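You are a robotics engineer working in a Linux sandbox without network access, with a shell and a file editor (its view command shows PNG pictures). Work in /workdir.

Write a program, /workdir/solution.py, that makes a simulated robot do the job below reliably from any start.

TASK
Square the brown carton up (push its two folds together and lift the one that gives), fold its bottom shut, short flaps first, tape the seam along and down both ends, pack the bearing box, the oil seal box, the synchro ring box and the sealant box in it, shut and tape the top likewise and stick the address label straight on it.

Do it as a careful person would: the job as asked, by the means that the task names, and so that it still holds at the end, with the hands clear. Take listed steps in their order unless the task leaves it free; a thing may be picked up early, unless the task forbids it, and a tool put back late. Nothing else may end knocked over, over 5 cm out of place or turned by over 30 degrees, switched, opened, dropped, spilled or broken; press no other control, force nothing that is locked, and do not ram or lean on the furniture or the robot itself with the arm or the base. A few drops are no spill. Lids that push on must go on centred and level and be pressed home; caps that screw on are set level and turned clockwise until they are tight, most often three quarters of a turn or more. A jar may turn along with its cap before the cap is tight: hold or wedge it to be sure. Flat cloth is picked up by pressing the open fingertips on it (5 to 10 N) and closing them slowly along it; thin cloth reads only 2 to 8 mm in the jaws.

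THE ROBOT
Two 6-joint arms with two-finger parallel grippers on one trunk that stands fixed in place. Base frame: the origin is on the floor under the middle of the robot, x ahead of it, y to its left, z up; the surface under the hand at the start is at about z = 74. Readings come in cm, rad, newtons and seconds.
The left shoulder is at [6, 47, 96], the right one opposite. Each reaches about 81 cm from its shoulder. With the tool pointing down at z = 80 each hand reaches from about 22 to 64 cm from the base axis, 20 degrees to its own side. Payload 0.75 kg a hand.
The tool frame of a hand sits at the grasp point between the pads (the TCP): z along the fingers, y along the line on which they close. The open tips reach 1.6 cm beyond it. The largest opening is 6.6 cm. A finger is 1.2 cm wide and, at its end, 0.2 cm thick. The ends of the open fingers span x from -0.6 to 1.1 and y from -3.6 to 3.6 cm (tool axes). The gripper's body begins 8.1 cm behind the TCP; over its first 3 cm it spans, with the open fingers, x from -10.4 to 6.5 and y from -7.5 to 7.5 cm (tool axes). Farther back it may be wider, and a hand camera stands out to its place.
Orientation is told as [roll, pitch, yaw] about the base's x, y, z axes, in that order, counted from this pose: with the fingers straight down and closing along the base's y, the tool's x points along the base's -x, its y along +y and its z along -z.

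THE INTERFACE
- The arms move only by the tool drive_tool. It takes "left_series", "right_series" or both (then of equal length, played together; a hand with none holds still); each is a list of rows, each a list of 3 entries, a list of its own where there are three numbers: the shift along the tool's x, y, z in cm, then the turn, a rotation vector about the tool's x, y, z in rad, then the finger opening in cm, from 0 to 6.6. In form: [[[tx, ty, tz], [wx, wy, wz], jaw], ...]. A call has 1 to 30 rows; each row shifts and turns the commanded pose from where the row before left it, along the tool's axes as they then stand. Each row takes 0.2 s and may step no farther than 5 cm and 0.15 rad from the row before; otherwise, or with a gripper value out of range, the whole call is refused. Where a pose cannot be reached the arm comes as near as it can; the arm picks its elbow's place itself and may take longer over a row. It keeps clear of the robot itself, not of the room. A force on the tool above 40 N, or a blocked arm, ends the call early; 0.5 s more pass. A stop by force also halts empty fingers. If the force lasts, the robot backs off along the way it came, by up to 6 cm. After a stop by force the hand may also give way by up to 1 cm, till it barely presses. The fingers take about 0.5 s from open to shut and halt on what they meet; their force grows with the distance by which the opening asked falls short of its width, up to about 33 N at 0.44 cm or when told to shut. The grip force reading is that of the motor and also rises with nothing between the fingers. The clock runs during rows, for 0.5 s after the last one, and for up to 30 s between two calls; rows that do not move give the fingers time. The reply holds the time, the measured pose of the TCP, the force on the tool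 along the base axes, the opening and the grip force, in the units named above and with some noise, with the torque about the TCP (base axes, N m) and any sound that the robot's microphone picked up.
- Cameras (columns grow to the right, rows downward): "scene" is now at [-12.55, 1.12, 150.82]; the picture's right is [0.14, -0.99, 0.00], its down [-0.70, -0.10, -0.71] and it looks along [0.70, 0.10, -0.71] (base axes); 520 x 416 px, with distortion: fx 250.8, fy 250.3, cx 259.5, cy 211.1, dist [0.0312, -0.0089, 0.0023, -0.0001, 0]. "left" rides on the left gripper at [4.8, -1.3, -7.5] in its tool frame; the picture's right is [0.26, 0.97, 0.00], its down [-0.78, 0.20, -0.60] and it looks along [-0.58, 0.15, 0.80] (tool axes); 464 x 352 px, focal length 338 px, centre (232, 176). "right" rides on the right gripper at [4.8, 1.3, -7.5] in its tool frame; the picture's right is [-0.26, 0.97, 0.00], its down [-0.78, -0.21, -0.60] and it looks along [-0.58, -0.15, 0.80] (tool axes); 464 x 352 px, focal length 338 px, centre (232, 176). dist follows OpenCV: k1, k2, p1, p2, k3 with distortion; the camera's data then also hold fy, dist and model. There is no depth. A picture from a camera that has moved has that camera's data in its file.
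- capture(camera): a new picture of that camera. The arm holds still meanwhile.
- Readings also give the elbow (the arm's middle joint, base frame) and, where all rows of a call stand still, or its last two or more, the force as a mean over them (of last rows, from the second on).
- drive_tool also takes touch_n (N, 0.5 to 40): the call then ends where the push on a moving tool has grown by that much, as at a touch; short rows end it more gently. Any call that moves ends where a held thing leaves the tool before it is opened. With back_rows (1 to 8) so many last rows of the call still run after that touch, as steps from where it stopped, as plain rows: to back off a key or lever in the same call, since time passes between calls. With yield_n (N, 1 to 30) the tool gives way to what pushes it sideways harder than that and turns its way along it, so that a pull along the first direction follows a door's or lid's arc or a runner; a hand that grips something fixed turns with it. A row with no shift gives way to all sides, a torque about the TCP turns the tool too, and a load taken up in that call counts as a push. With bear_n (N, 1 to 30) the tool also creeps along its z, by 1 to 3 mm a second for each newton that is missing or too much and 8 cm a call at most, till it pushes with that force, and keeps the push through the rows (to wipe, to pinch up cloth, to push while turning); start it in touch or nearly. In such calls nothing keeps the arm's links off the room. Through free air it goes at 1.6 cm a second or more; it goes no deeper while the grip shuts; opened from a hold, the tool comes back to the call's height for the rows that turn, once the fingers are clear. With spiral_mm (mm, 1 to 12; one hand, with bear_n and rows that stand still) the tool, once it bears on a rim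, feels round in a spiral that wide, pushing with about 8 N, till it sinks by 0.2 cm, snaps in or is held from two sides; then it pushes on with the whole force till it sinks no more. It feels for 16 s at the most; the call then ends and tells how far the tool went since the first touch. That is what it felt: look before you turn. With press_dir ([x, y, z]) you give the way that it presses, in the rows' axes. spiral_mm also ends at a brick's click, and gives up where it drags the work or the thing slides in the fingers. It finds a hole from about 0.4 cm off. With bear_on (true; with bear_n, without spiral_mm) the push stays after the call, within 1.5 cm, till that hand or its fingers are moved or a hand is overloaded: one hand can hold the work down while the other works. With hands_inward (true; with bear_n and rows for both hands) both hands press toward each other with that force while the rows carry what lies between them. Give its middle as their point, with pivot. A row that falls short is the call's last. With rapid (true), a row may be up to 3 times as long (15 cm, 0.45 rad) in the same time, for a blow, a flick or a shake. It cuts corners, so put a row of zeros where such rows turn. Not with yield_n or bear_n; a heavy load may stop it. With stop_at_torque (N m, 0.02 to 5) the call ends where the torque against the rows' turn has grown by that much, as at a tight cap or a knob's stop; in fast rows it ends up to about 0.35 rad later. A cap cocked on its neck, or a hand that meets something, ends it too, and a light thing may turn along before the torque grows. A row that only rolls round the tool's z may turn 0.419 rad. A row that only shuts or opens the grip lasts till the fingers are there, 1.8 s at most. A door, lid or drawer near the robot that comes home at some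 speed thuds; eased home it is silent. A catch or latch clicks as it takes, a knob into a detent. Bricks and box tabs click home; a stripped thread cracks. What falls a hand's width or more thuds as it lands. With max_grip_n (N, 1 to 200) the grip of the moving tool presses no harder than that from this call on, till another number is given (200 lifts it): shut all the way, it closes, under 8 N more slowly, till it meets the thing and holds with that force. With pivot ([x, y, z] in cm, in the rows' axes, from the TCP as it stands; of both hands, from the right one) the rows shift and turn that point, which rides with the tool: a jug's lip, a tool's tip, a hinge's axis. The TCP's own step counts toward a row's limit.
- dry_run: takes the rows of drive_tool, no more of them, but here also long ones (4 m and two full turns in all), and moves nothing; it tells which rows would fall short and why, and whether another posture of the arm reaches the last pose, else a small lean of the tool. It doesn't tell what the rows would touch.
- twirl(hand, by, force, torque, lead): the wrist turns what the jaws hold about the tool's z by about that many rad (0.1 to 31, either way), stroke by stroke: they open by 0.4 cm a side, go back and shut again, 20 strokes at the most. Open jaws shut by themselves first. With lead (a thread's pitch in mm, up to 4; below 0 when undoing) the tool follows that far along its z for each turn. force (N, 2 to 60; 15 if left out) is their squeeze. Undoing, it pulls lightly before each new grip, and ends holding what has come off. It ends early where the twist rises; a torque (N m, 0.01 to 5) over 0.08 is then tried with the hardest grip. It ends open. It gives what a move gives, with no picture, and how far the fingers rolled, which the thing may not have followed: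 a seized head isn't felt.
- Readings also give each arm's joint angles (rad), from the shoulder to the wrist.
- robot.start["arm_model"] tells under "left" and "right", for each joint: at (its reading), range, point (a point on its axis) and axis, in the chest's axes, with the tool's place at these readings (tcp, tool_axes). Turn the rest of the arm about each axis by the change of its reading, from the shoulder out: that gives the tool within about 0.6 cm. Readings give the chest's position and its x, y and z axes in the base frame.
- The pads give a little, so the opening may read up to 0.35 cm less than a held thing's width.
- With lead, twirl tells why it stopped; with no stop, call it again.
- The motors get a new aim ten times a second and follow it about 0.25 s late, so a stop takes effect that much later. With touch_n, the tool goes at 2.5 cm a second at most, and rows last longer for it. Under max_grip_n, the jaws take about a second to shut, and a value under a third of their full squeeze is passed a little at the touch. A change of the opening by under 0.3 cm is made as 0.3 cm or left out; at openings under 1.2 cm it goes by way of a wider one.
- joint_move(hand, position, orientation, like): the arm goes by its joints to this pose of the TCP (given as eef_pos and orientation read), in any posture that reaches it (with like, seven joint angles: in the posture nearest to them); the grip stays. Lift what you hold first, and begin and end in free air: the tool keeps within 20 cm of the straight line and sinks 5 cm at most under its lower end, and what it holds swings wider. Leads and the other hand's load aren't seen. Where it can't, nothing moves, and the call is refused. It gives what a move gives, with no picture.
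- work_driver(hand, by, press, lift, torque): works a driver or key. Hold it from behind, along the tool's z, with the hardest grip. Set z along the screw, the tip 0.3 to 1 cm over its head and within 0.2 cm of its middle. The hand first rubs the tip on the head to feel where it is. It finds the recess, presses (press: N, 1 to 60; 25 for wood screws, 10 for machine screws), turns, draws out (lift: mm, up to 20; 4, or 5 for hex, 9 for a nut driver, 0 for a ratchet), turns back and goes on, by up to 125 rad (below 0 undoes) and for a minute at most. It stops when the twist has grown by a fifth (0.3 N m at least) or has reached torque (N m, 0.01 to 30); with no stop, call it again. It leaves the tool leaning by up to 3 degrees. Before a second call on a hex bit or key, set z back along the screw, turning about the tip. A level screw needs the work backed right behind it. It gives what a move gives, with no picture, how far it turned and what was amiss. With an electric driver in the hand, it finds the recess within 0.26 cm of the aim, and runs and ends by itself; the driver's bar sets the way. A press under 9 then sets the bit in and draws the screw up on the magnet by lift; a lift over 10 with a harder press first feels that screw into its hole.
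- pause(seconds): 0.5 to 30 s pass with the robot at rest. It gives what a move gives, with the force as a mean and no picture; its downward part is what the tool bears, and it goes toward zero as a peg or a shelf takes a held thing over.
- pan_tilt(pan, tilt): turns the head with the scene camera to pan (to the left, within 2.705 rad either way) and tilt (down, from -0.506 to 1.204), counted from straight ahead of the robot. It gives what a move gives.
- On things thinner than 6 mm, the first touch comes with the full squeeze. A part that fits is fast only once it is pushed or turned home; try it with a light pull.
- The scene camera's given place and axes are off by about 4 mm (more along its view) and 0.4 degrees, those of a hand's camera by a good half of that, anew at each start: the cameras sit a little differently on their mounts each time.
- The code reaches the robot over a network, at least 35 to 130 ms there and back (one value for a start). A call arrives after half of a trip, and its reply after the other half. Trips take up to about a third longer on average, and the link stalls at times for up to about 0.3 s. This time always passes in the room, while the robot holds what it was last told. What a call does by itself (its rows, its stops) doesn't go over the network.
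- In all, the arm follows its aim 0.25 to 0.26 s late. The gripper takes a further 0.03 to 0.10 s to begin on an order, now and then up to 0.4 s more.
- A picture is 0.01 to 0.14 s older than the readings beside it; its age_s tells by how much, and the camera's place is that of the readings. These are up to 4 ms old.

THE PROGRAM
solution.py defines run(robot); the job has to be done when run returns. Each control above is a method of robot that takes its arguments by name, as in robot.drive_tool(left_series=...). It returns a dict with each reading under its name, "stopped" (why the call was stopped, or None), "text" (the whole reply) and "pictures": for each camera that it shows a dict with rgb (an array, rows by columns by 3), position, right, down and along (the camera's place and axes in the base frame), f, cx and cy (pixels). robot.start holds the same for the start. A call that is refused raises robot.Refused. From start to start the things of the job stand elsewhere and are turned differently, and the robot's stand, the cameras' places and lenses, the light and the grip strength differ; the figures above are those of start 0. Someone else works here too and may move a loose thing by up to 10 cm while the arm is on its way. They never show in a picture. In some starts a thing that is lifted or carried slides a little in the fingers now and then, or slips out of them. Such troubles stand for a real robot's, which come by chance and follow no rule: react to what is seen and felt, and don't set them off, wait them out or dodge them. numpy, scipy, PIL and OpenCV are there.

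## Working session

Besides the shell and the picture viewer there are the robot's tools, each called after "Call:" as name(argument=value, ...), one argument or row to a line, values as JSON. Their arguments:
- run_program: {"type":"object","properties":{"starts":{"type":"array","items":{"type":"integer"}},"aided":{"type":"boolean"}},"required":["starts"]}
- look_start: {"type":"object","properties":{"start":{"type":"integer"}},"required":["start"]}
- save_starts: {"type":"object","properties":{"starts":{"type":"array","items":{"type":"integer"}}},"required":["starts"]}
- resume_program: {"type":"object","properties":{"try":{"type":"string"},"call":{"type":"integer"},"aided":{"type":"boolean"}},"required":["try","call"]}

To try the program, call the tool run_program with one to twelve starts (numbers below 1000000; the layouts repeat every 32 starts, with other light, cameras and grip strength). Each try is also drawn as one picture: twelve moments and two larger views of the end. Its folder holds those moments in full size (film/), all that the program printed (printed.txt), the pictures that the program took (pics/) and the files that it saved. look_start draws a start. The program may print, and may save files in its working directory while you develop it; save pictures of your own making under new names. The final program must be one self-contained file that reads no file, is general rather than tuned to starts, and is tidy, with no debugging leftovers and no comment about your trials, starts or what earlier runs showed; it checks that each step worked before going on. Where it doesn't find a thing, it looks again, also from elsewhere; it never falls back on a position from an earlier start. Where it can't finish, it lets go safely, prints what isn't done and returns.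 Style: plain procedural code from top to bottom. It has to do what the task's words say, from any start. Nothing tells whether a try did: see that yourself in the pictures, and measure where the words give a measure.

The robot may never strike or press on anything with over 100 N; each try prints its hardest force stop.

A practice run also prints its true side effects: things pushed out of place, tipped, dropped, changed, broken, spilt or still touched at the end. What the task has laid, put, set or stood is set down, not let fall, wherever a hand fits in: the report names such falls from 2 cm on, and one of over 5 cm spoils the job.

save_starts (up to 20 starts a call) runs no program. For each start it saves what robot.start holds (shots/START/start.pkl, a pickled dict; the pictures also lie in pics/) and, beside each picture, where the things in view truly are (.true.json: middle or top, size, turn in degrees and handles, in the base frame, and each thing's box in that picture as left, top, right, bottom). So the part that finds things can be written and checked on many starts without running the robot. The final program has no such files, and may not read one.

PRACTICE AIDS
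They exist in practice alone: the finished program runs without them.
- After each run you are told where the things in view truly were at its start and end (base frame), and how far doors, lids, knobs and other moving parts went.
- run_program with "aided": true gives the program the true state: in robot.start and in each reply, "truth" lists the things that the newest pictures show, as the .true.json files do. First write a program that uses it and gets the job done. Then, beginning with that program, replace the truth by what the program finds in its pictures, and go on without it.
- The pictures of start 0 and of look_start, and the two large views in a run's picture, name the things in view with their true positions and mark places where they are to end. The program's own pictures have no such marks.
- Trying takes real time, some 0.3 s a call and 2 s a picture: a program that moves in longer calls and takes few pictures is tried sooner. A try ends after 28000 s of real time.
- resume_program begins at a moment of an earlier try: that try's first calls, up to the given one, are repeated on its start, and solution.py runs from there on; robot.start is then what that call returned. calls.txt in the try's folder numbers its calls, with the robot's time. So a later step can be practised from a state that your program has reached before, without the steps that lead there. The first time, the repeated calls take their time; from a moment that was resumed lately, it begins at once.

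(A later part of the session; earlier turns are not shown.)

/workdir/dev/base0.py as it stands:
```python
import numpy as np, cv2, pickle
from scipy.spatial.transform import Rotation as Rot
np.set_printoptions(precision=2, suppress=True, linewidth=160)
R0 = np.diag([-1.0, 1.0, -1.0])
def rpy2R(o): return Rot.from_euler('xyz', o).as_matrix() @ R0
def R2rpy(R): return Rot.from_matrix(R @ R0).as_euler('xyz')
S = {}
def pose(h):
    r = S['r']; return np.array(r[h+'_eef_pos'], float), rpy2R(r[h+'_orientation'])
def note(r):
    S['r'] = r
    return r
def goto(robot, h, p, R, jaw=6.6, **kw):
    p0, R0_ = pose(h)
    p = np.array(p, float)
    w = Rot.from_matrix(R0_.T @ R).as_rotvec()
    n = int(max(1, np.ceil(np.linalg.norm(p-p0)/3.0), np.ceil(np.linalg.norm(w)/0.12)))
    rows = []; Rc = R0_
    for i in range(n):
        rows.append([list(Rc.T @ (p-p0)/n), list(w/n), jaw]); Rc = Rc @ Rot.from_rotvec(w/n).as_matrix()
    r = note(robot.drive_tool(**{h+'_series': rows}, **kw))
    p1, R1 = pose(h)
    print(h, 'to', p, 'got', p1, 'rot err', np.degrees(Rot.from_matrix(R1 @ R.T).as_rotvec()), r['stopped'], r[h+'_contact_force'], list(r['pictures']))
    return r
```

View /workdir/runs/003_start0/film.png

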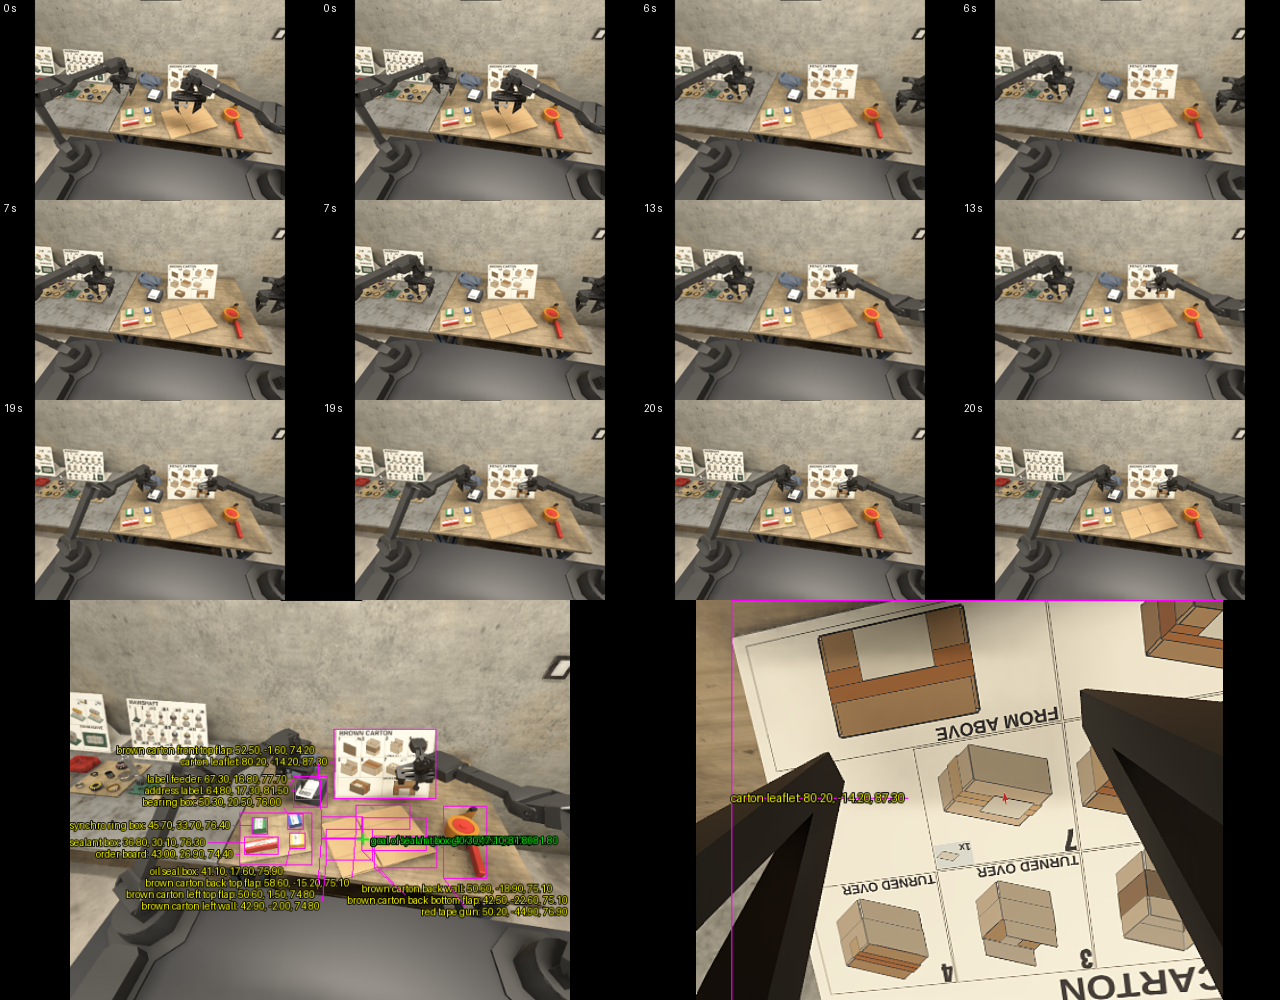

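```bash
cd /workdir; cat > dev/mont.py <<'EOF'
import sys,glob
from PIL import Image,ImageDraw
# usage: mont.py cols scale files...   (hand pictures are turned upright with env ROT=1)
import os
cols=int(sys.argv[1]); sc=float(sys.argv[2]); fs=sys.argv[3:]
ims=[]
crop=os.environ.get('CROP')
for f in fs:
    im=Image.open(f).convert('RGB')
    if os.environ.get('ROT') and ('left' in f or 'right' in f): im=im.rotate(180)
    if crop and ('scene' in f or 'film' in f): im=im.crop(tuple(map(int,crop.split(','))))
    s=sc*(float(os.environ.get('SS',1)) if ('scene' in f or 'film' in f) else 1)
    im=im.resize((int(im.width*s),int(im.height*s)),Image.LANCZOS)
    ImageDraw.Draw(im).text((3,3),os.path.basename(f)[:-4],fill=(255,0,255))
    ims.append(im)
w=max(i.width for i in ims);h=max(i.height for i in ims)
rows=(len(ims)+cols-1)//cols
W=Image.new('RGB',(w*min(cols,len(ims)),h*rows))
for k,im in enumerate(ims): W.paste(im,((k%cols)*w,(k//cols)*h))
W.save(os.environ.get('OUT','/workdir/pics/a.png')); print(W.size)
EOF
P=runs/003_start0/pics; ROT=1 python3 dev/mont.py 3 1.35 $P/014_right.png $P/016_right.png $P/018_right.png $P/008_right.png $P/010_right.png $P/021_left.png
```

```text
(1878, 950)
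```

View /workdir/pics/a.png

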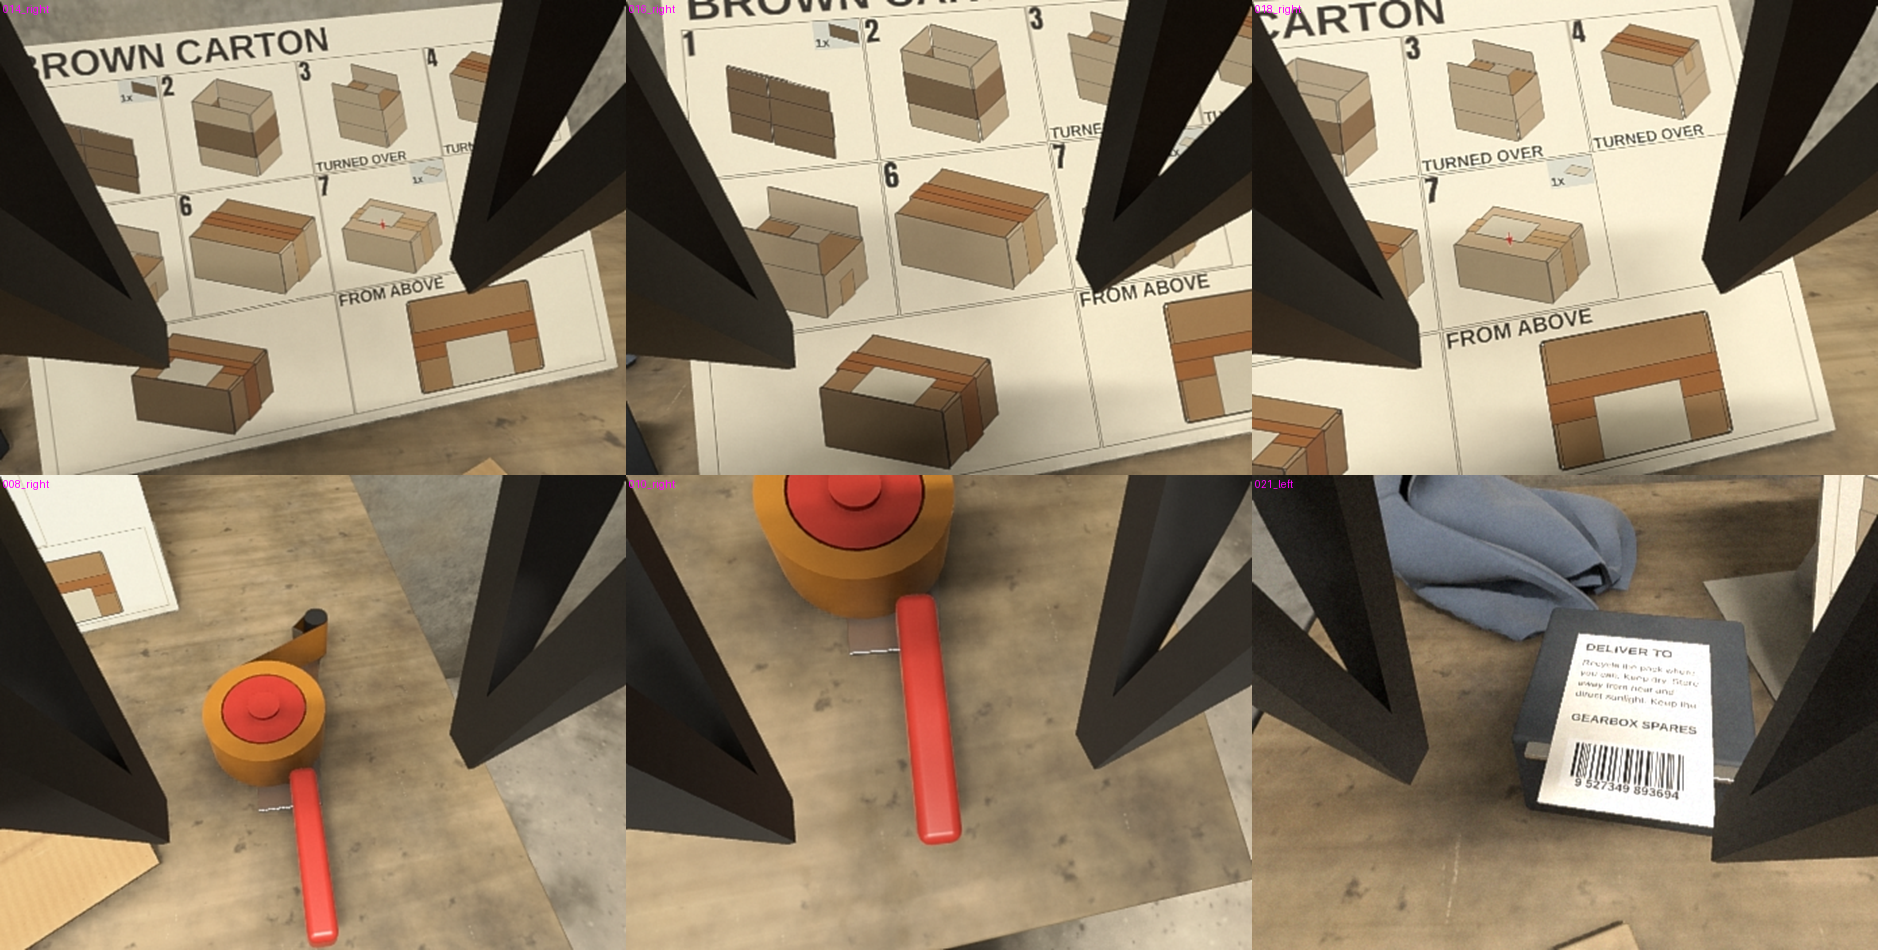

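```bash
cd /workdir; cat >> dev/base0.py <<'EOF'
def look_pose(h, target, az, el, dist, spin=0.0):
    """tool pose so that the hand camera looks at target from direction (az: heading of view, el: down angle)"""
    s = 1 if h=='left' else -1
    cr=np.array([0.26*s,0.97,0]); ca=np.array([-0.58,0.15*s,0.80]); ca/=np.linalg.norm(ca); cr-=ca*(cr@ca); cr/=np.linalg.norm(cr); cd=np.cross(ca,cr)
    C=np.stack([cr,cd,ca],1)
    a=np.array([np.cos(az)*np.cos(el),np.sin(az)*np.cos(el),-np.sin(el)])
    r=np.array([-np.sin(az),np.cos(az),0]); d=np.cross(a,r)
    W=np.stack([r,d,a],1)@Rot.from_rotvec([0,0,spin]).as_matrix()
    R=W@C.T
    p=np.array(target)-a*dist-R@np.array([4.8,-1.3*s,-7.5])
    return p,R
EOF
cat dev/base0.py > solution.py; cat >> solution.py <<'EOF'
def run(robot):
    note(robot.start)
    goto(robot,'right',[35,-45,105],rpy2R([0,0,0]))
    g=np.array([53,-45,77.])
    for t,az,el,d in [(g,0,1.5,30),(g+[3,0,0],0,1.5,19),(g+[8,0,0],0,1.4,17),(g+[-5,0,0],0,1.3,17),(g,0.9,0.8,24),(g+[6,0,0],1.2,0.8,18),(g+[-4,0,0],1.3,0.7,18),(g,-0.9,0.8,24),(g+[6,0,0],-1.2,0.8,18),(g+[-4,0,0],-1.1,0.8,18)]:
        p,R=look_pose('right',t,az,el,d)
        p0,R0_=pose('right')
        goto(robot,'right',p0+[0,0,5],R0_)
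        goto(robot,'right',p+[0,0,5],R)
        goto(robot,'right',p,R)
        c=robot.capture(camera='right')
        print([t for t in c['truth'] if 'gun' in t['name']] if isinstance(c['truth'],list) else c['truth'])
    g=np.array([63,17.5,81.])
    for t,az,el,d in [(g,-0.2,1.4,22),(g,-1.2,0.6,20),(g,-0.2,0.45,22)]:
        p,R=look_pose('left',t,az,el,d)
        p0,R0_=pose('left')
        goto(robot,'left',p0+[0,0,5],R0_)
        goto(robot,'left',p+[0,0,5],R)
        goto(robot,'left',p,R)
        robot.capture(camera='left')
EOF
```

```text
(no output)
```

Call:
run_program(
  starts=[0],
  aided=true,
)

```text
start 0: the program ran to its end; ended at 54 s after 53 calls; force stops 1, the hardest at 40 N; side effects: none; picture: runs/004_start0/film.png
truly, at the start (base frame, cm): bearing box middle [50.3, 20.5, 76.0], turned 23.0 degrees; brown carton inside top [40.3, -7.1, 81.8], turned -66.0 degrees; oil seal box middle [41.1, 17.6, 75.9], turned 14.0 degrees; synchro ring box middle [45.7, 33.7, 76.4], turned 16.0 degrees; sealant box middle [36.8, 30.1, 76.3], turned 111.0 degrees; address label middle [64.8, 17.3, 81.5], turned -101.0 degrees; order board middle [43.0, 26.9, 74.4], turned 19.0 degrees; brown carton left bottom flap middle [35.2, -5.6, 74.8], turned to 0.0 degrees (shut 90.0, open 0.0); brown carton front bottom flap middle [36.3, -8.9, 74.2], turned to 0.0 degrees (shut 90.0, open 0.0); brown carton left wall middle [42.9, -2.0, 74.8], turned to 2.0 degrees (shut 90.0, open 0.0); brown carton back bottom flap middle [42.5, -22.6, 75.1], turned to 0.0 degrees (shut 90.0, open 0.0); label feeder middle [67.3, 16.8, 77.7], turned -101.0 degrees; brown carton left top flap middle [50.6, 1.5, 74.8], turned to 0.0 degrees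 (shut 90.0, open 0.0); brown carton front top flap middle [52.5, -1.6, 74.2], turned to 0.0 degrees (shut 90.0, open 0.0); brown carton back wall middle [50.6, -18.9, 75.1], turned to 178.0 degrees (shut 90.0, open 0.0); brown carton back top flap middle [58.6, -15.2, 75.1], turned to 0.0 degrees (shut 90.0, open 0.0)
truly, at the end (base frame, cm): bearing box middle [50.3, 20.5, 76.0], turned 23.0 degrees; brown carton inside top [40.3, -7.1, 81.8], turned -66.0 degrees; oil seal box middle [41.1, 17.6, 75.9], turned 14.0 degrees; synchro ring box middle [45.7, 33.7, 76.4], turned 16.0 degrees; sealant box middle [36.8, 30.1, 76.3], turned 111.0 degrees; address label middle [64.8, 17.3, 81.5], turned -101.0 degrees; red tape gun middle [50.2, -44.9, 76.9], turned -4.0 degrees; order board middle [43.0, 26.9, 74.4], turned 19.0 degrees; label feeder middle [67.3, 16.8, 77.7], turned -101.0 degrees; brown carton back bottom flap middle [42.5, -22.6, 75.1], turned to 0.0 degrees (shut 90.0, open 0.0); brown carton left top flap middle [50.6, 1.5, 74.8], turned to 0.0 degrees (shut 90.0, open 0.0); brown carton back wall middle [50.6, -18.9, 75.1], turned to 178.0 degrees (shut 90.0, open 0.0); brown carton front top flap middle [52.5, -1.6, 74.2], turned to 0.0 degrees (shut 90.0, open 0.0); brown carton left wall middle [42.9, -2.0, 74.8], turned to 2.0 degrees (shut 90.0, open 0.0); brown carton back top flap middle [58.6, -15.2, 75.1], turned to 0.0 degrees (shut 90.0, open 0.0); brown carton left bottom flap middle [35.2, -5.6, 74.8], turned to 0.0 degrees (shut 90.0, open 0.0)
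truly, parts that move: brown carton left bottom flap turns from 90 (shut) to 0 (open) degrees: 0 at the start, 0 to 0 on the way, 0 at the end; brown carton front bottom flap turns from 90 (shut) to 0 (open) degrees: 0 at the start, 0 to 0 on the way, 0 at the end; brown carton left wall turns from 90 (shut) to 0 (open) degrees: 2 at the start, 2 to 2 on the way, 2 at the end; brown carton back bottom flap turns from 90 (shut) to 0 (open) degrees: 0 at the start, 0 to 0 on the way, 0 at the end; brown carton left top flap turns from 90 (shut) to 0 (open) degrees: 0 at the start, 0 to 0 on the way, 0 at the end; brown carton front top flap turns from 90 (shut) to 0 (open) degrees: 0 at the start, 0 to 0 on the way, 0 at the end; brown carton back wall turns from 90 (shut) to 0 (open) degrees: 178 at the start, 178 to 178 on the way, 178 at the end; brown carton back top flap turns from 90 (shut) to 0 (open) degrees: 0 at the start, 0 to 0 on the way, 0 at the end
36.55  87.41] got [ 46.66 -36.54  88.01] rot err [-0.08 -0.68 -0.23] None [1.5, 0.1, 3.0] []
[{'name': 'red tape gun', 'centre': [50.2, -44.9, 76.9], 'size': [30.7, 12.5, 5.8], 'yaw': -4.0, 'tilt': 0, 'foot_top_z': [74.0, 79.8], 'handles': [[40.8, -46.0, 76.9]]}]
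right to [ 46.66 -36.54  93.01] got [ 46.14 -36.64  91.46] rot err [-0.66  1.78 -0.08] None [0.8, 0.6, -5.6] []
right to [ 56.53 -38.82  88.11] got [ 56.67 -38.55  89.27] rot err [ 0.45 -0.94  0.37] None [-10.9, -2.6, -0.4] []
right to [ 56.53 -38.82  83.11] got [ 57.03 -38.58  83.6 ] rot err [ 0.59 -0.55 -0.17] None [2.3, 0.9, 4.5] []
[{'name': 'red tape gun', 'centre': [50.2, -44.9, 76.9], 'size': [30.7, 12.5, 5.8], 'yaw': -4.0, 'tilt': 0, 'foot_top_z': [74.0, 79.8], 'handles': [[40.8, -46.0, 76.9]]}]
right to [ 57.03 -38.58  88.6 ] got [ 56.49 -38.8   86.49] rot err [-0.74  2.   -0.24] None [0.6, -0.2, -6.1] []
right to [ 45.93 -39.1   88.11] got [ 46.39 -39.18  88.68] rot err [ 0.14 -0.79 -0.41] None [9.4, 2.8, -1.8] []
right to [ 45.93 -39.1   83.11] got [ 46.13 -39.05  84.33] rot err [ 0.35 -1.44  0.53] None [1.7, 0.9, 2.6] []
[{'name': 'red tape gun', 'centre': [50.2, -44.9, 76.9], 'size': [30.7, 12.5, 5.8], 'yaw': -4.0, 'tilt': 0, 'foot_top_z': [74.0, 79.8], 'handles': [[40.8, -46.0, 76.9]]}]
left to [ 41.64  30.16 106.26] got [ 41.58  30.27 105.73] rot err [ 0.29  0.69 -0.06] None [-1.8, 0.8, -4.7] []
left to [60.35 18.1  98.74] got [ 52.05  23.78 102.91] rot err [ -2.15 -17.95  13.85] None [-18.7, 7.7, -16.9] []
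left to [60.35 18.1  93.74] got [ 54.35  22.53 102.94] rot err [ -6.38 -24.28  14.99] stopped in row 2 (left hand): the arm was blocked; the commanded pose is now the measured one [-14.1, 5.8, -13.1] []
left to [ 54.35  22.53 107.94] got [ 54.    22.63 100.38] rot err [1.89 4.46 0.17] stopped in row 2 (left hand): the force on the tool passed its limit at 40 N (the readings are from after the stop); the commanded pose is now the measured one [-8.0, 3.4, -5.5] []
left to [59.66 26.27 91.8 ] got [60.14 26.1  93.08] rot err [-0.39 -2.12  0.26] None [8.5, -1.3, 2.2] []
left to [59.66 26.27 86.8 ] got [59.61 26.02 87.58] rot err [-0.63 -0.83 -0.29] None [-1.7, 0.4, 2.7] []
left to [59.61 26.02 92.58] got [59.24 26.1  90.28] rot err [ 0.24  2.31 -0.14] None [1.5, -1.2, -5.8] []
left to [51.31 19.93 91.2 ] got [51.78 19.82 91.87] rot err [ 0.37 -1.06  0.16] None [8.4, -5.8, -2.6] []
left to [51.31 19.93 86.2 ] got [51.49 19.81 87.65] rot err [-0.7  -1.33  0.09] None [1.1, -1.3, 3.2] []
```

```bash
cd /workdir; P=runs/004_start0/pics; ls $P | grep png | tr '\n' ' '; ROT=1 python3 dev/mont.py 4 1.05 $(ls $P/*_right.png | tail -n +2) $(ls $P/*_left.png | tail -n 2); grep -v name runs/004_start0/printed.txt | head -32 | cut -c1-150
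```

```text
000_left.png 000_right.png 000_scene.png 006_right.png 010_right.png 015_right.png 019_right.png 024_right.png 029_right.png 033_right.png 039_right.png 043_right.png 048_right.png 052_left.png 057_left.png 062_left.png (1948, 1107)
right to [ 35. -45. 105.] got [ 35.07 -44.87 104.93] rot err [ 0.69  0.51 -0.12] None [4.2, -0.6, -1.1] []
right to [ 35.07 -44.87 109.93] got [ 34.94 -44.95 109.78] rot err [0.   0.   0.11] None [-5.2, -0.6, -5.6] []
right to [ 51.   -45.06 102.93] got [ 48.36 -44.94 104.11] rot err [-0.28 -5.9  -2.36] None [-16.2, 0.0, -5.8] []
right to [ 51.   -45.06  97.93] got [ 49.88 -44.99  99.98] rot err [ 0.11 -2.29 -0.94] None [-16.5, 0.1, -4.1] []
right to [ 49.88 -44.99 104.98] got [ 49.92 -45.   100.02] rot err [ 0.02 -0.06  0.  ] None [-15.3, -0.6, -4.5] []
right to [ 54.78 -45.06  91.95] got [ 52.24 -45.09  95.94] rot err [ 0.15 -2.04 -0.43] None [-21.8, -0.6, -4.7] []
right to [ 54.78 -45.06  86.95] got [ 55.25 -45.14  86.29] rot err [-0.13 -1.11  0.09] None [-26.2, -0.6, -5.8] []
right to [ 55.25 -45.14  91.29] got [ 55.7  -45.13  86.9 ] rot err [ 0.05 -1.66 -0.03] None [-15.4, -0.2, -9.9] []
right to [ 59.13 -45.06  89.81] got [ 55.72 -45.13  86.69] rot err [-0.06  3.21  0.06] None [0.7, -0.8, -9.3] []
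right to [ 59.13 -45.06  84.81] got [ 55.69 -45.12  86.68] rot err [-0.06  3.21  0.06] None [-21.1, -0.6, -8.6] []
right to [ 55.69 -45.12  91.68] got [ 55.92 -45.09  87.02] rot err [ 0.08 -0.94 -0.06] None [-22.4, 0.1, -12.2] []
right to [ 45.36 -45.06  89.59] got [ 44.75 -45.13  91.05] rot err [-0.09  3.49 -0.13] None [10.9, 1.0, -1.1] []
right to [ 45.36 -45.06  84.59] got [ 45.17 -45.06  85.65] rot err [-0.24 -1.2   0.04] None [2.3, 0.1, 2.7] []
right to [ 45.17 -45.06  90.65] got [ 44.51 -45.09  89.26] rot err [ 0.    1.97 -0.09] None [0.1, 0.1, -4.6] []
right to [ 46.31 -53.52  92.41] got [ 46.66 -53.49  92.83] rot err [ 0.26 -0.3  -0.01] None [10.3, -1.9, -0.4] []
right to [ 46.31 -53.52  87.41] got [ 46.62 -53.53  88.37] rot err [-0.19 -1.65 -0.02] None [1.9, -0.2, 4.3] []
right to [ 46.62 -53.53  93.37] got [ 46.21 -53.38  91.78] rot err [0.52 1.63 0.22] None [-0.3, 0.0, -4.7] []
right to [ 56.65 -51.22  88.11] got [ 56.71 -51.45  89.31] rot err [-0.28 -1.11 -0.52] None [-10.5, 1.2, -0.5] []
right to [ 56.65 -51.22  83.11] got [ 57.06 -51.52  83.72] rot err [-0.38 -0.53  0.41] None [1.5, 0.0, 3.4] []
right to [ 57.06 -51.52  88.72] got [ 56.58 -51.33  86.83] rot err [ 0.5   2.06 -0.03] None [-0.4, 0.0, -4.9] []
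right to [ 47.12 -51.98  87.41] got [ 47.39 -51.78  87.92] rot err [-0.08 -0.87 -0.15] None [10.0, -2.4, -1.6] []
right to [ 47.12 -51.98  82.41] got [ 47.39 -52.    83.56] rot err [-0.36 -1.1   0.61] None [1.6, -0.5, 3.9] []
right to [ 47.39 -52.    88.56] got [ 46.9  -51.94  87.05] rot err [ 0.62  1.63 -0.16] None [-0.5, 1.3, -5.0] []
right to [ 46.22 -36.55  92.41] got [ 46.32 -36.84  93.36] rot err [-0.49 -1.23 -0.05] None [-8.7, -2.8, -1.8] []
right to [ 46.22 -36.55  87.41] got [ 46.66 -36.54  88.01] rot err [-0.08 -0.68 -0.23] None [1.5, 0.1, 3.0] []
right to [ 46.66 -36.54  93.01] got [ 46.14 -36.64  91.46] rot err [-0.66  1.78 -0.08] None [0.8, 0.6, -5.6] []
right to [ 56.53 -38.82  88.11] got [ 56.67 -38.55  89.27] rot err [ 0.45 -0.94  0.37] None [-10.9, -2.6, -0.4] []
right to [ 56.53 -38.82  83.11] got [ 57.03 -38.58  83.6 ] rot err [ 0.59 -0.55 -0.17] None [2.3, 0.9, 4.5] []
right to [ 57.03 -38.58  88.6 ] got [ 56.49 -38.8   86.49] rot err [-0.74  2.   -0.24] None [0.6, -0.2, -6.1] []
right to [ 45.93 -39.1   88.11] got [ 46.39 -39.18  88.68] rot err [ 0.14 -0.79 -0.41] None [9.4, 2.8, -1.8] []
right to [ 45.93 -39.1   83.11] got [ 46.13 -39.05  84.33] rot err [ 0.35 -1.44  0.53] None [1.7, 0.9, 2.6] []
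left to [ 41.64  30.16 106.26] got [ 41.58  30.27 105.73] rot err [ 0.29  0.69 -0.06] None [-1.8, 0.8, -4.7] []
```

View /workdir/pics/a.png

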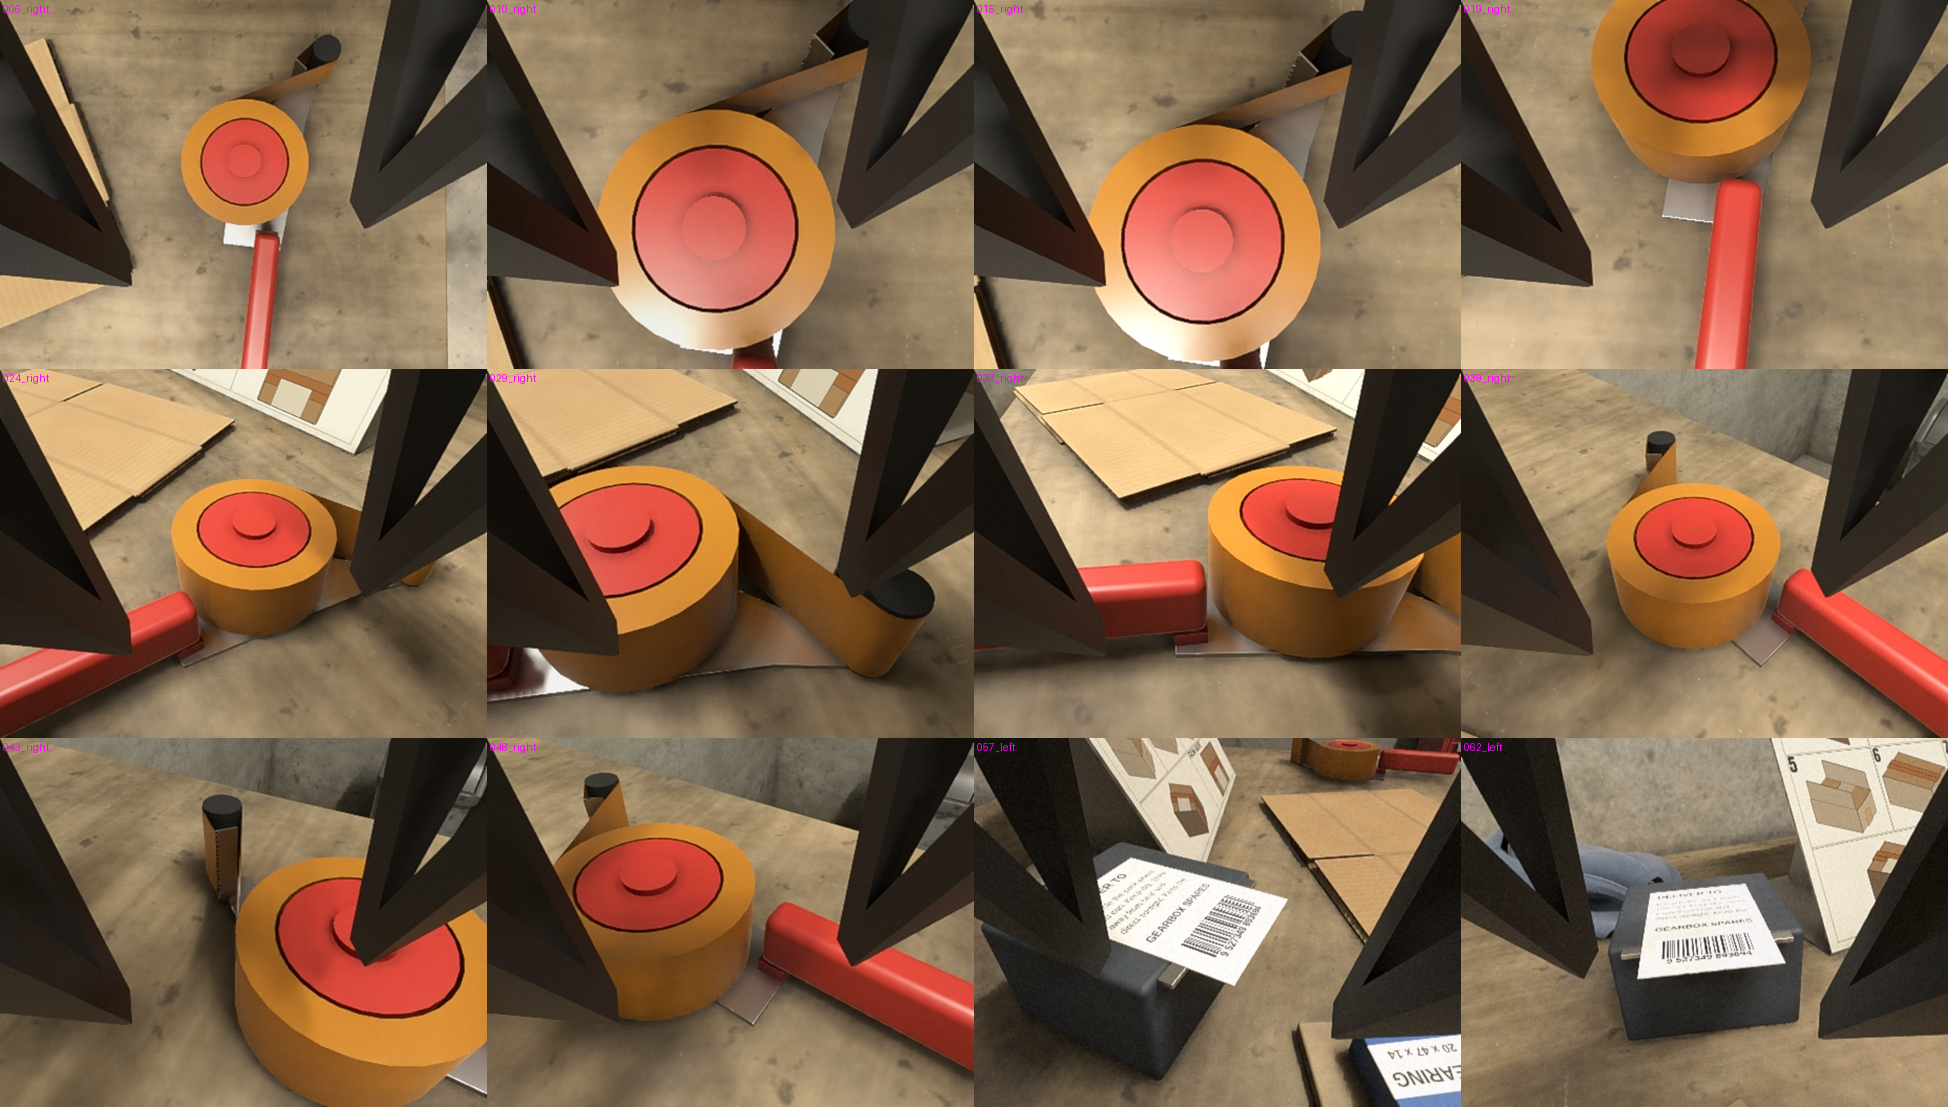

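```bash
cd /workdir
cat > dev/core.py <<'EOF'
import numpy as np
import cv2
from scipy.spatial.transform import Rotation as Rot

TABLE = 74.0
UP = np.array([0.0, 0.0, 1.0])
TIP = 1.6
DOWN_POSE = np.diag([-1.0, 1.0, -1.0])
HANDS = ('left', 'right')
SHOULDER = {'left': np.array([6.0, 47.0, 96.0]), 'right': np.array([6.0, -47.0, 96.0])}
UPPER, FORE, HAND, ELBOW_KINK = 30.59, 30.0, 20.0, 0.196

state = {}


def vec(*a):
    return np.array(a, float)


def unit(v):
    return np.asarray(v, float) / np.linalg.norm(v)


def turn(axis, angle):
    return Rot.from_rotvec(unit(axis) * angle).as_matrix()


def rotvec(R):
    return Rot.from_matrix(R).as_rotvec()


def heading(a):
    return vec(np.cos(a), np.sin(a), 0.0)


def wrap(a, period=2 * np.pi):
    return (a + period / 2) % period - period / 2


def frame(z, y):
    z = unit(z)
    y = unit(y - z * (np.asarray(y) @ z))
    return np.stack([np.cross(y, z), y, z], 1)


def joints_for(hand, p, R, flip=False):
    w = np.asarray(p) - HAND * R[:, 2] - SHOULDER[hand]
    d = np.linalg.norm(w)
    c = (d * d - UPPER ** 2 - FORE ** 2) / (2 * UPPER * FORE)
    bend = np.arccos(np.clip(c, -1, 1))
    a1 = np.arctan2(w[1], w[0])
    lean = np.arctan2(np.hypot(w[0], w[1]), w[2]) - np.arctan2(FORE * np.sin(bend), UPPER + FORE * np.cos(bend))
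    F = turn(UP, a1) @ turn([0, 1, 0], lean + bend)
    M = F.T @ R
    q6 = np.arccos(np.clip(M[2, 2], -1, 1))
    q5, q7 = np.arctan2(M[1, 2], M[0, 2]), np.arctan2(M[2, 1], -M[2, 0])
    if flip:
        q5, q6, q7 = wrap(q5 + np.pi), -q6, wrap(q7 + np.pi)
    return vec(a1, lean - ELBOW_KINK, bend + ELBOW_KINK, q5, q6, q7, d)


def note(reply):
    state['reply'] = reply
    return reply


def measured(hand):
    r = state['reply']
    return np.array(r[hand + '_eef_pos'], float), Rot.from_euler('xyz', r[hand + '_orientation']).as_matrix() @ DOWN_POSE


def force(hand):
    r = state['reply']
    return np.array(r.get(hand + '_mean force', r[hand + '_contact_force']), float)


def gap(hand):
    return state['reply'][hand + '_finger_gap']


def begin(robot):
    state['robot'] = robot
    note(robot.start)
    state['aim'] = {h: measured(h) for h in HANDS}
    state['jaw'] = {h: gap(h) for h in HANDS}


def drive(poses, **options):
    count = max(len(v) for v in poses.values())
    reply = None
    for first in range(0, count, 30):
        series = {}
        for h, path in poses.items():
            p, R = state['aim'][h]
            rows = []
            for i in range(first, min(count, first + 30)):
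                p1, R1, jaw = path[min(i, len(path) - 1)]
                jaw = state['jaw'][h] if jaw is None else float(np.clip(jaw, 0, 6.6))
                rows.append([(R.T @ (p1 - p)).tolist(), rotvec(R.T @ R1).tolist(), jaw])
                p, R, state['jaw'][h] = p1, R1, jaw
            series[h + '_series'] = rows
            state['aim'][h] = (p, R)
        reply = note(state['robot'].drive_tool(**series, **options))
        if reply['stopped']:
            for h in poses:
                state['aim'][h] = measured(h)
            break
    return reply['stopped']


def line(a, b, n):
    w = rotvec(a[1].T @ b[1])
    return [(a[0] + (b[0] - a[0]) * k / n, a[1] @ Rot.from_rotvec(w * k / n).as_matrix(), b[2]) for k in range(1, n + 1)]


def move(speed=15.0, spin=0.65, **args):
    goals = {h: args.pop(h) for h in HANDS if h in args}
    goals = {h: [g] if isinstance(g, tuple) else g for h, g in goals.items()}
    last = {h: state['aim'][h] for h in goals}
    poses = {h: [] for h in goals}
    for i in range(max(len(g) for g in goals.values())):
        to = {}
        for h, g in goals.items():
            g = g[min(i, len(g) - 1)]
            to[h] = (last[h][0] if g[0] is None else np.asarray(g[0], float),
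                     last[h][1] if len(g) < 2 or g[1] is None else g[1], g[2] if len(g) > 2 else None)
        n = max(max(np.linalg.norm(to[h][0] - last[h][0]) / (0.2 * speed),
                    np.linalg.norm(rotvec(last[h][1].T @ to[h][1])) / (0.2 * spin)) for h in goals)
        for h in goals:
            poses[h] += line(last[h], to[h], max(1, int(np.ceil(n - 1e-6))))
        last = to
    return drive(poses, **args)


def jaws(hand, opening, rows=3, **options):
    return drive({hand: [state['aim'][hand] + (opening,)] * rows}, **options)


def tip_pose(point, R):
    return np.asarray(point, float) - TIP * R[:, 2], R


def tip(hand):
    p, R = measured(hand)
    return p + TIP * R[:, 2]


def look(camera):
    reply = state['robot'].capture(camera=camera)
    state['seen'] = reply
    return reply['pictures'][camera]
EOF
cat > dev/dbg.py <<'EOF'

np.set_printoptions(precision=2, suppress=True, linewidth=170)
import pickle
def rep(tag, *hands):
    r = state['reply']
    for h in hands or HANDS:
        p, R = measured(h); a, Ra = state['aim'][h]
        print('%s %s t=%.0f tip' % (tag, h[0], r['clock']), tip(h).round(1), 'err', (p - a).round(1), np.degrees(rotvec(R @ Ra.T)).round(0), 'F', force(h).round(0), 'gap', gap(h), 'q', np.array(r[h + '_joint angles'])[[1,3,4,5,6]].round(1), (r['stopped'] or '')[:110])
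def truth(cam='scene'):
    look(cam)
    return {t['name'].replace('brown carton ', ''): t for t in state['seen'].get('truth', [])}
def show(tag='', cam='scene'):
    T = truth(cam)
    print(tag, 'TRUTH', {k.replace(' bottom flap','B').replace(' top flap','T'): t['now'] for k, t in T.items() if 'now' in t}, [(k, T[k].get('top', T[k].get('centre')), T[k].get('yaw'), T[k].get('tilt')) for k in ('inside', 'brown carton') if k in T])
    return T
def tilted(hand, az, tilt, roll=0.0):
    """fingers tilted from straight down toward heading az; closing line level (roll 0)"""
    z = -UP * np.cos(tilt) + heading(az) * np.sin(tilt)
    return frame(z, heading(az + np.pi / 2)) @ turn(UP, roll)
def save_state():
    pickle.dump({'aim': state['aim'], 'jaw': state['jaw']}, open('aim.pkl', 'wb'))
EOF
python3 - <<'EOF'
import pickle
exec(open('dev/core.py').read())
np.set_printoptions(precision=3,suppress=True)
for i in (0,1,5):
    s=pickle.load(open(f'shots/{i}/start.pkl','rb')); note(s)
    for h in HANDS: print(h,joints_for(h,*measured(h)), s[h+'_joint angles'])
T={t['name']:t for t in __import__('json').load(open('shots/15/pics/000_scene.true.json'))['things']}
for k,t in T.items():
    if 'carton' in k: print(t)
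EOF
```

```text
left [-0.441  0.134  1.561  0.001  1.46  -0.439 47.021] [0.442, 0.134, 0.0, 1.562, -0.002, 1.461, 0.438]
right [ 1.078  0.42   1.021 -0.001  1.716  1.075 55.512] [1.079, 0.422, 0.0, 1.019, 0.0, 1.717, 1.073]
left [-0.309  0.166  1.422  0.001  1.567 -0.307 49.555] [0.309, 0.168, 0.0, 1.421, 0.0, 1.569, 0.307]
right [ 0.963  0.553  0.942  0.     1.664  0.958 56.429] [0.962, 0.553, 0.0, 0.941, 0.002, 1.665, 0.956]
left [-0.716  0.154  1.429 -0.     1.573 -0.712 49.438] [0.716, 0.154, 0.0, 1.429, 0.0, 1.573, 0.71]
right [ 1.054  0.249  1.19   0.     1.717  1.05  53.265] [1.052, 0.25, 0.0, 1.189, 0.002, 1.717, 1.047]
{'name': 'brown carton', 'centre': [42.5, -2.5, 74.2], 'size': [22.0, 10.1, 0.4], 'yaw': -90.0, 'tilt': 0, 'foot_top_z': [74.0, 74.3]}
{'name': 'brown carton inside', 'top': [38.0, -2.5, 81.8], 'size': [20.8, 13.8], 'yaw': -90.0}
{'name': 'brown carton left bottom flap', 'centre': [34.0, 1.0, 74.8], 'handles': [[31.0, -1.4, 74.9]], 'moves': 'turns', 'axis': [0.0, -1.0, 0.03], 'pivot': [37.8, 1.0, 74.8], 'now': 0.0, 'shut_open': [90.0, 0.0], 'box': [238, 197, 279, 216]}
{'name': 'brown carton front bottom flap', 'centre': [33.6, -2.5, 74.2], 'handles': [[30.6, 1.1, 74.2]], 'moves': 'turns', 'axis': [0.0, 1.0, 0.0], 'pivot': [37.4, -2.5, 74.2], 'now': 0.0, 'shut_open': [90.0, 0.0], 'box': [238, 200, 299, 218]}
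{'name': 'brown carton back bottom flap', 'centre': [33.6, -17.5, 75.1], 'handles': [[30.6, -21.1, 75.1]], 'moves': 'turns', 'axis': [0.0, -1.0, 0.0], 'pivot': [37.4, -17.5, 75.1], 'now': 0.0, 'shut_open': [90.0, 0.0], 'box': [280, 199, 343, 218]}
{'name': 'brown carton left wall', 'centre': [42.5, 1.0, 74.8], 'moves': 'turns', 'axis': [-1.0, 0.0, 0.0], 'pivot': [42.5, -6.5, 74.9], 'now': 2.0, 'shut_open': [90.0, 0.0], 'box': [239, 177, 280, 198]}
{'name': 'brown carton back wall', 'centre': [42.5, -17.5, 75.1], 'moves': 'turns', 'axis': [-1.0, 0.0, 0.0], 'pivot': [42.5, -28.5, 74.9], 'now': 178.0, 'shut_open': [90.0, 0.0], 'box': [279, 177, 340, 200]}
{'name': 'brown carton left top flap', 'centre': [51.0, 1.0, 74.8], 'handles': [[54.0, 1.0, 74.8]], 'moves': 'turns', 'axis': [0.0, 1.0, -0.03], 'pivot': [47.2, 1.0, 74.8], 'now': 0.0, 'shut_open': [90.0, 0.0], 'box': [241, 163, 278, 178]}
{'name': 'brown carton front top flap', 'centre': [51.4, -2.5, 74.2], 'handles': [[54.4, -2.5, 74.2]], 'moves': 'turns', 'axis': [0.0, -1.0, 0.0], 'pivot': [47.6, -2.5, 74.2], 'now': 0.0, 'shut_open': [90.0, 0.0]}
```

```bash
cd /workdir; cat > dev/mk.sh <<'EOF'
#!/bin/bash
# mk.sh parts... < body   -> solution.py
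cd /workdir; { for f in "$@"; do cat dev/$f.py; done; cat; } > solution.py; python3 -m py_compile solution.py && rm -rf __pycache__
EOF
chmod +x dev/mk.sh; dev/mk.sh core dbg <<'EOF'
def run(robot):
    begin(robot)
    RL=tilted('left',-np.pi/2,0.55); RR=tilted('right',np.pi/2,0.35)
    x=42.5
    move(left=tip_pose([x,10.5,90],RL)+(5,), right=tip_pose([x,-30.5,90],RR)+(5,)); rep('above')
    move(left=tip_pose([x,10.5,76],RL), right=tip_pose([x,-30.5,76],RR)); rep('low')
    look('left'); look('right')
    for z in (75,74.5,74,73.5,73):
        move(left=tip_pose([x,10.5,z],RL), right=tip_pose([x,-30.5,z],RR)); rep('z%.1f'%z)
    move(left=tip_pose([x,10.5,73.8],RL), right=tip_pose([x,-30.5,73.8],RR))
    move(left=tip_pose([x,8,73.8],RL), right=tip_pose([x,-28,73.8],RR),speed=4); rep('touch'); show()
    move(left=tip_pose([x,7.5,73.8],RL), right=tip_pose([x,-27,74.2],RR),speed=4); rep('push'); show()
    look('left'); look('right')
    for a in (10,20,35,55,75,90,105,120):
        t=np.radians(a)
        move(right=tip_pose([x,-13.5-14*np.cos(t),74.4+14*np.sin(t)],RR),speed=5); rep('a%d'%a); show()
EOF
```

```text
(no output)
```

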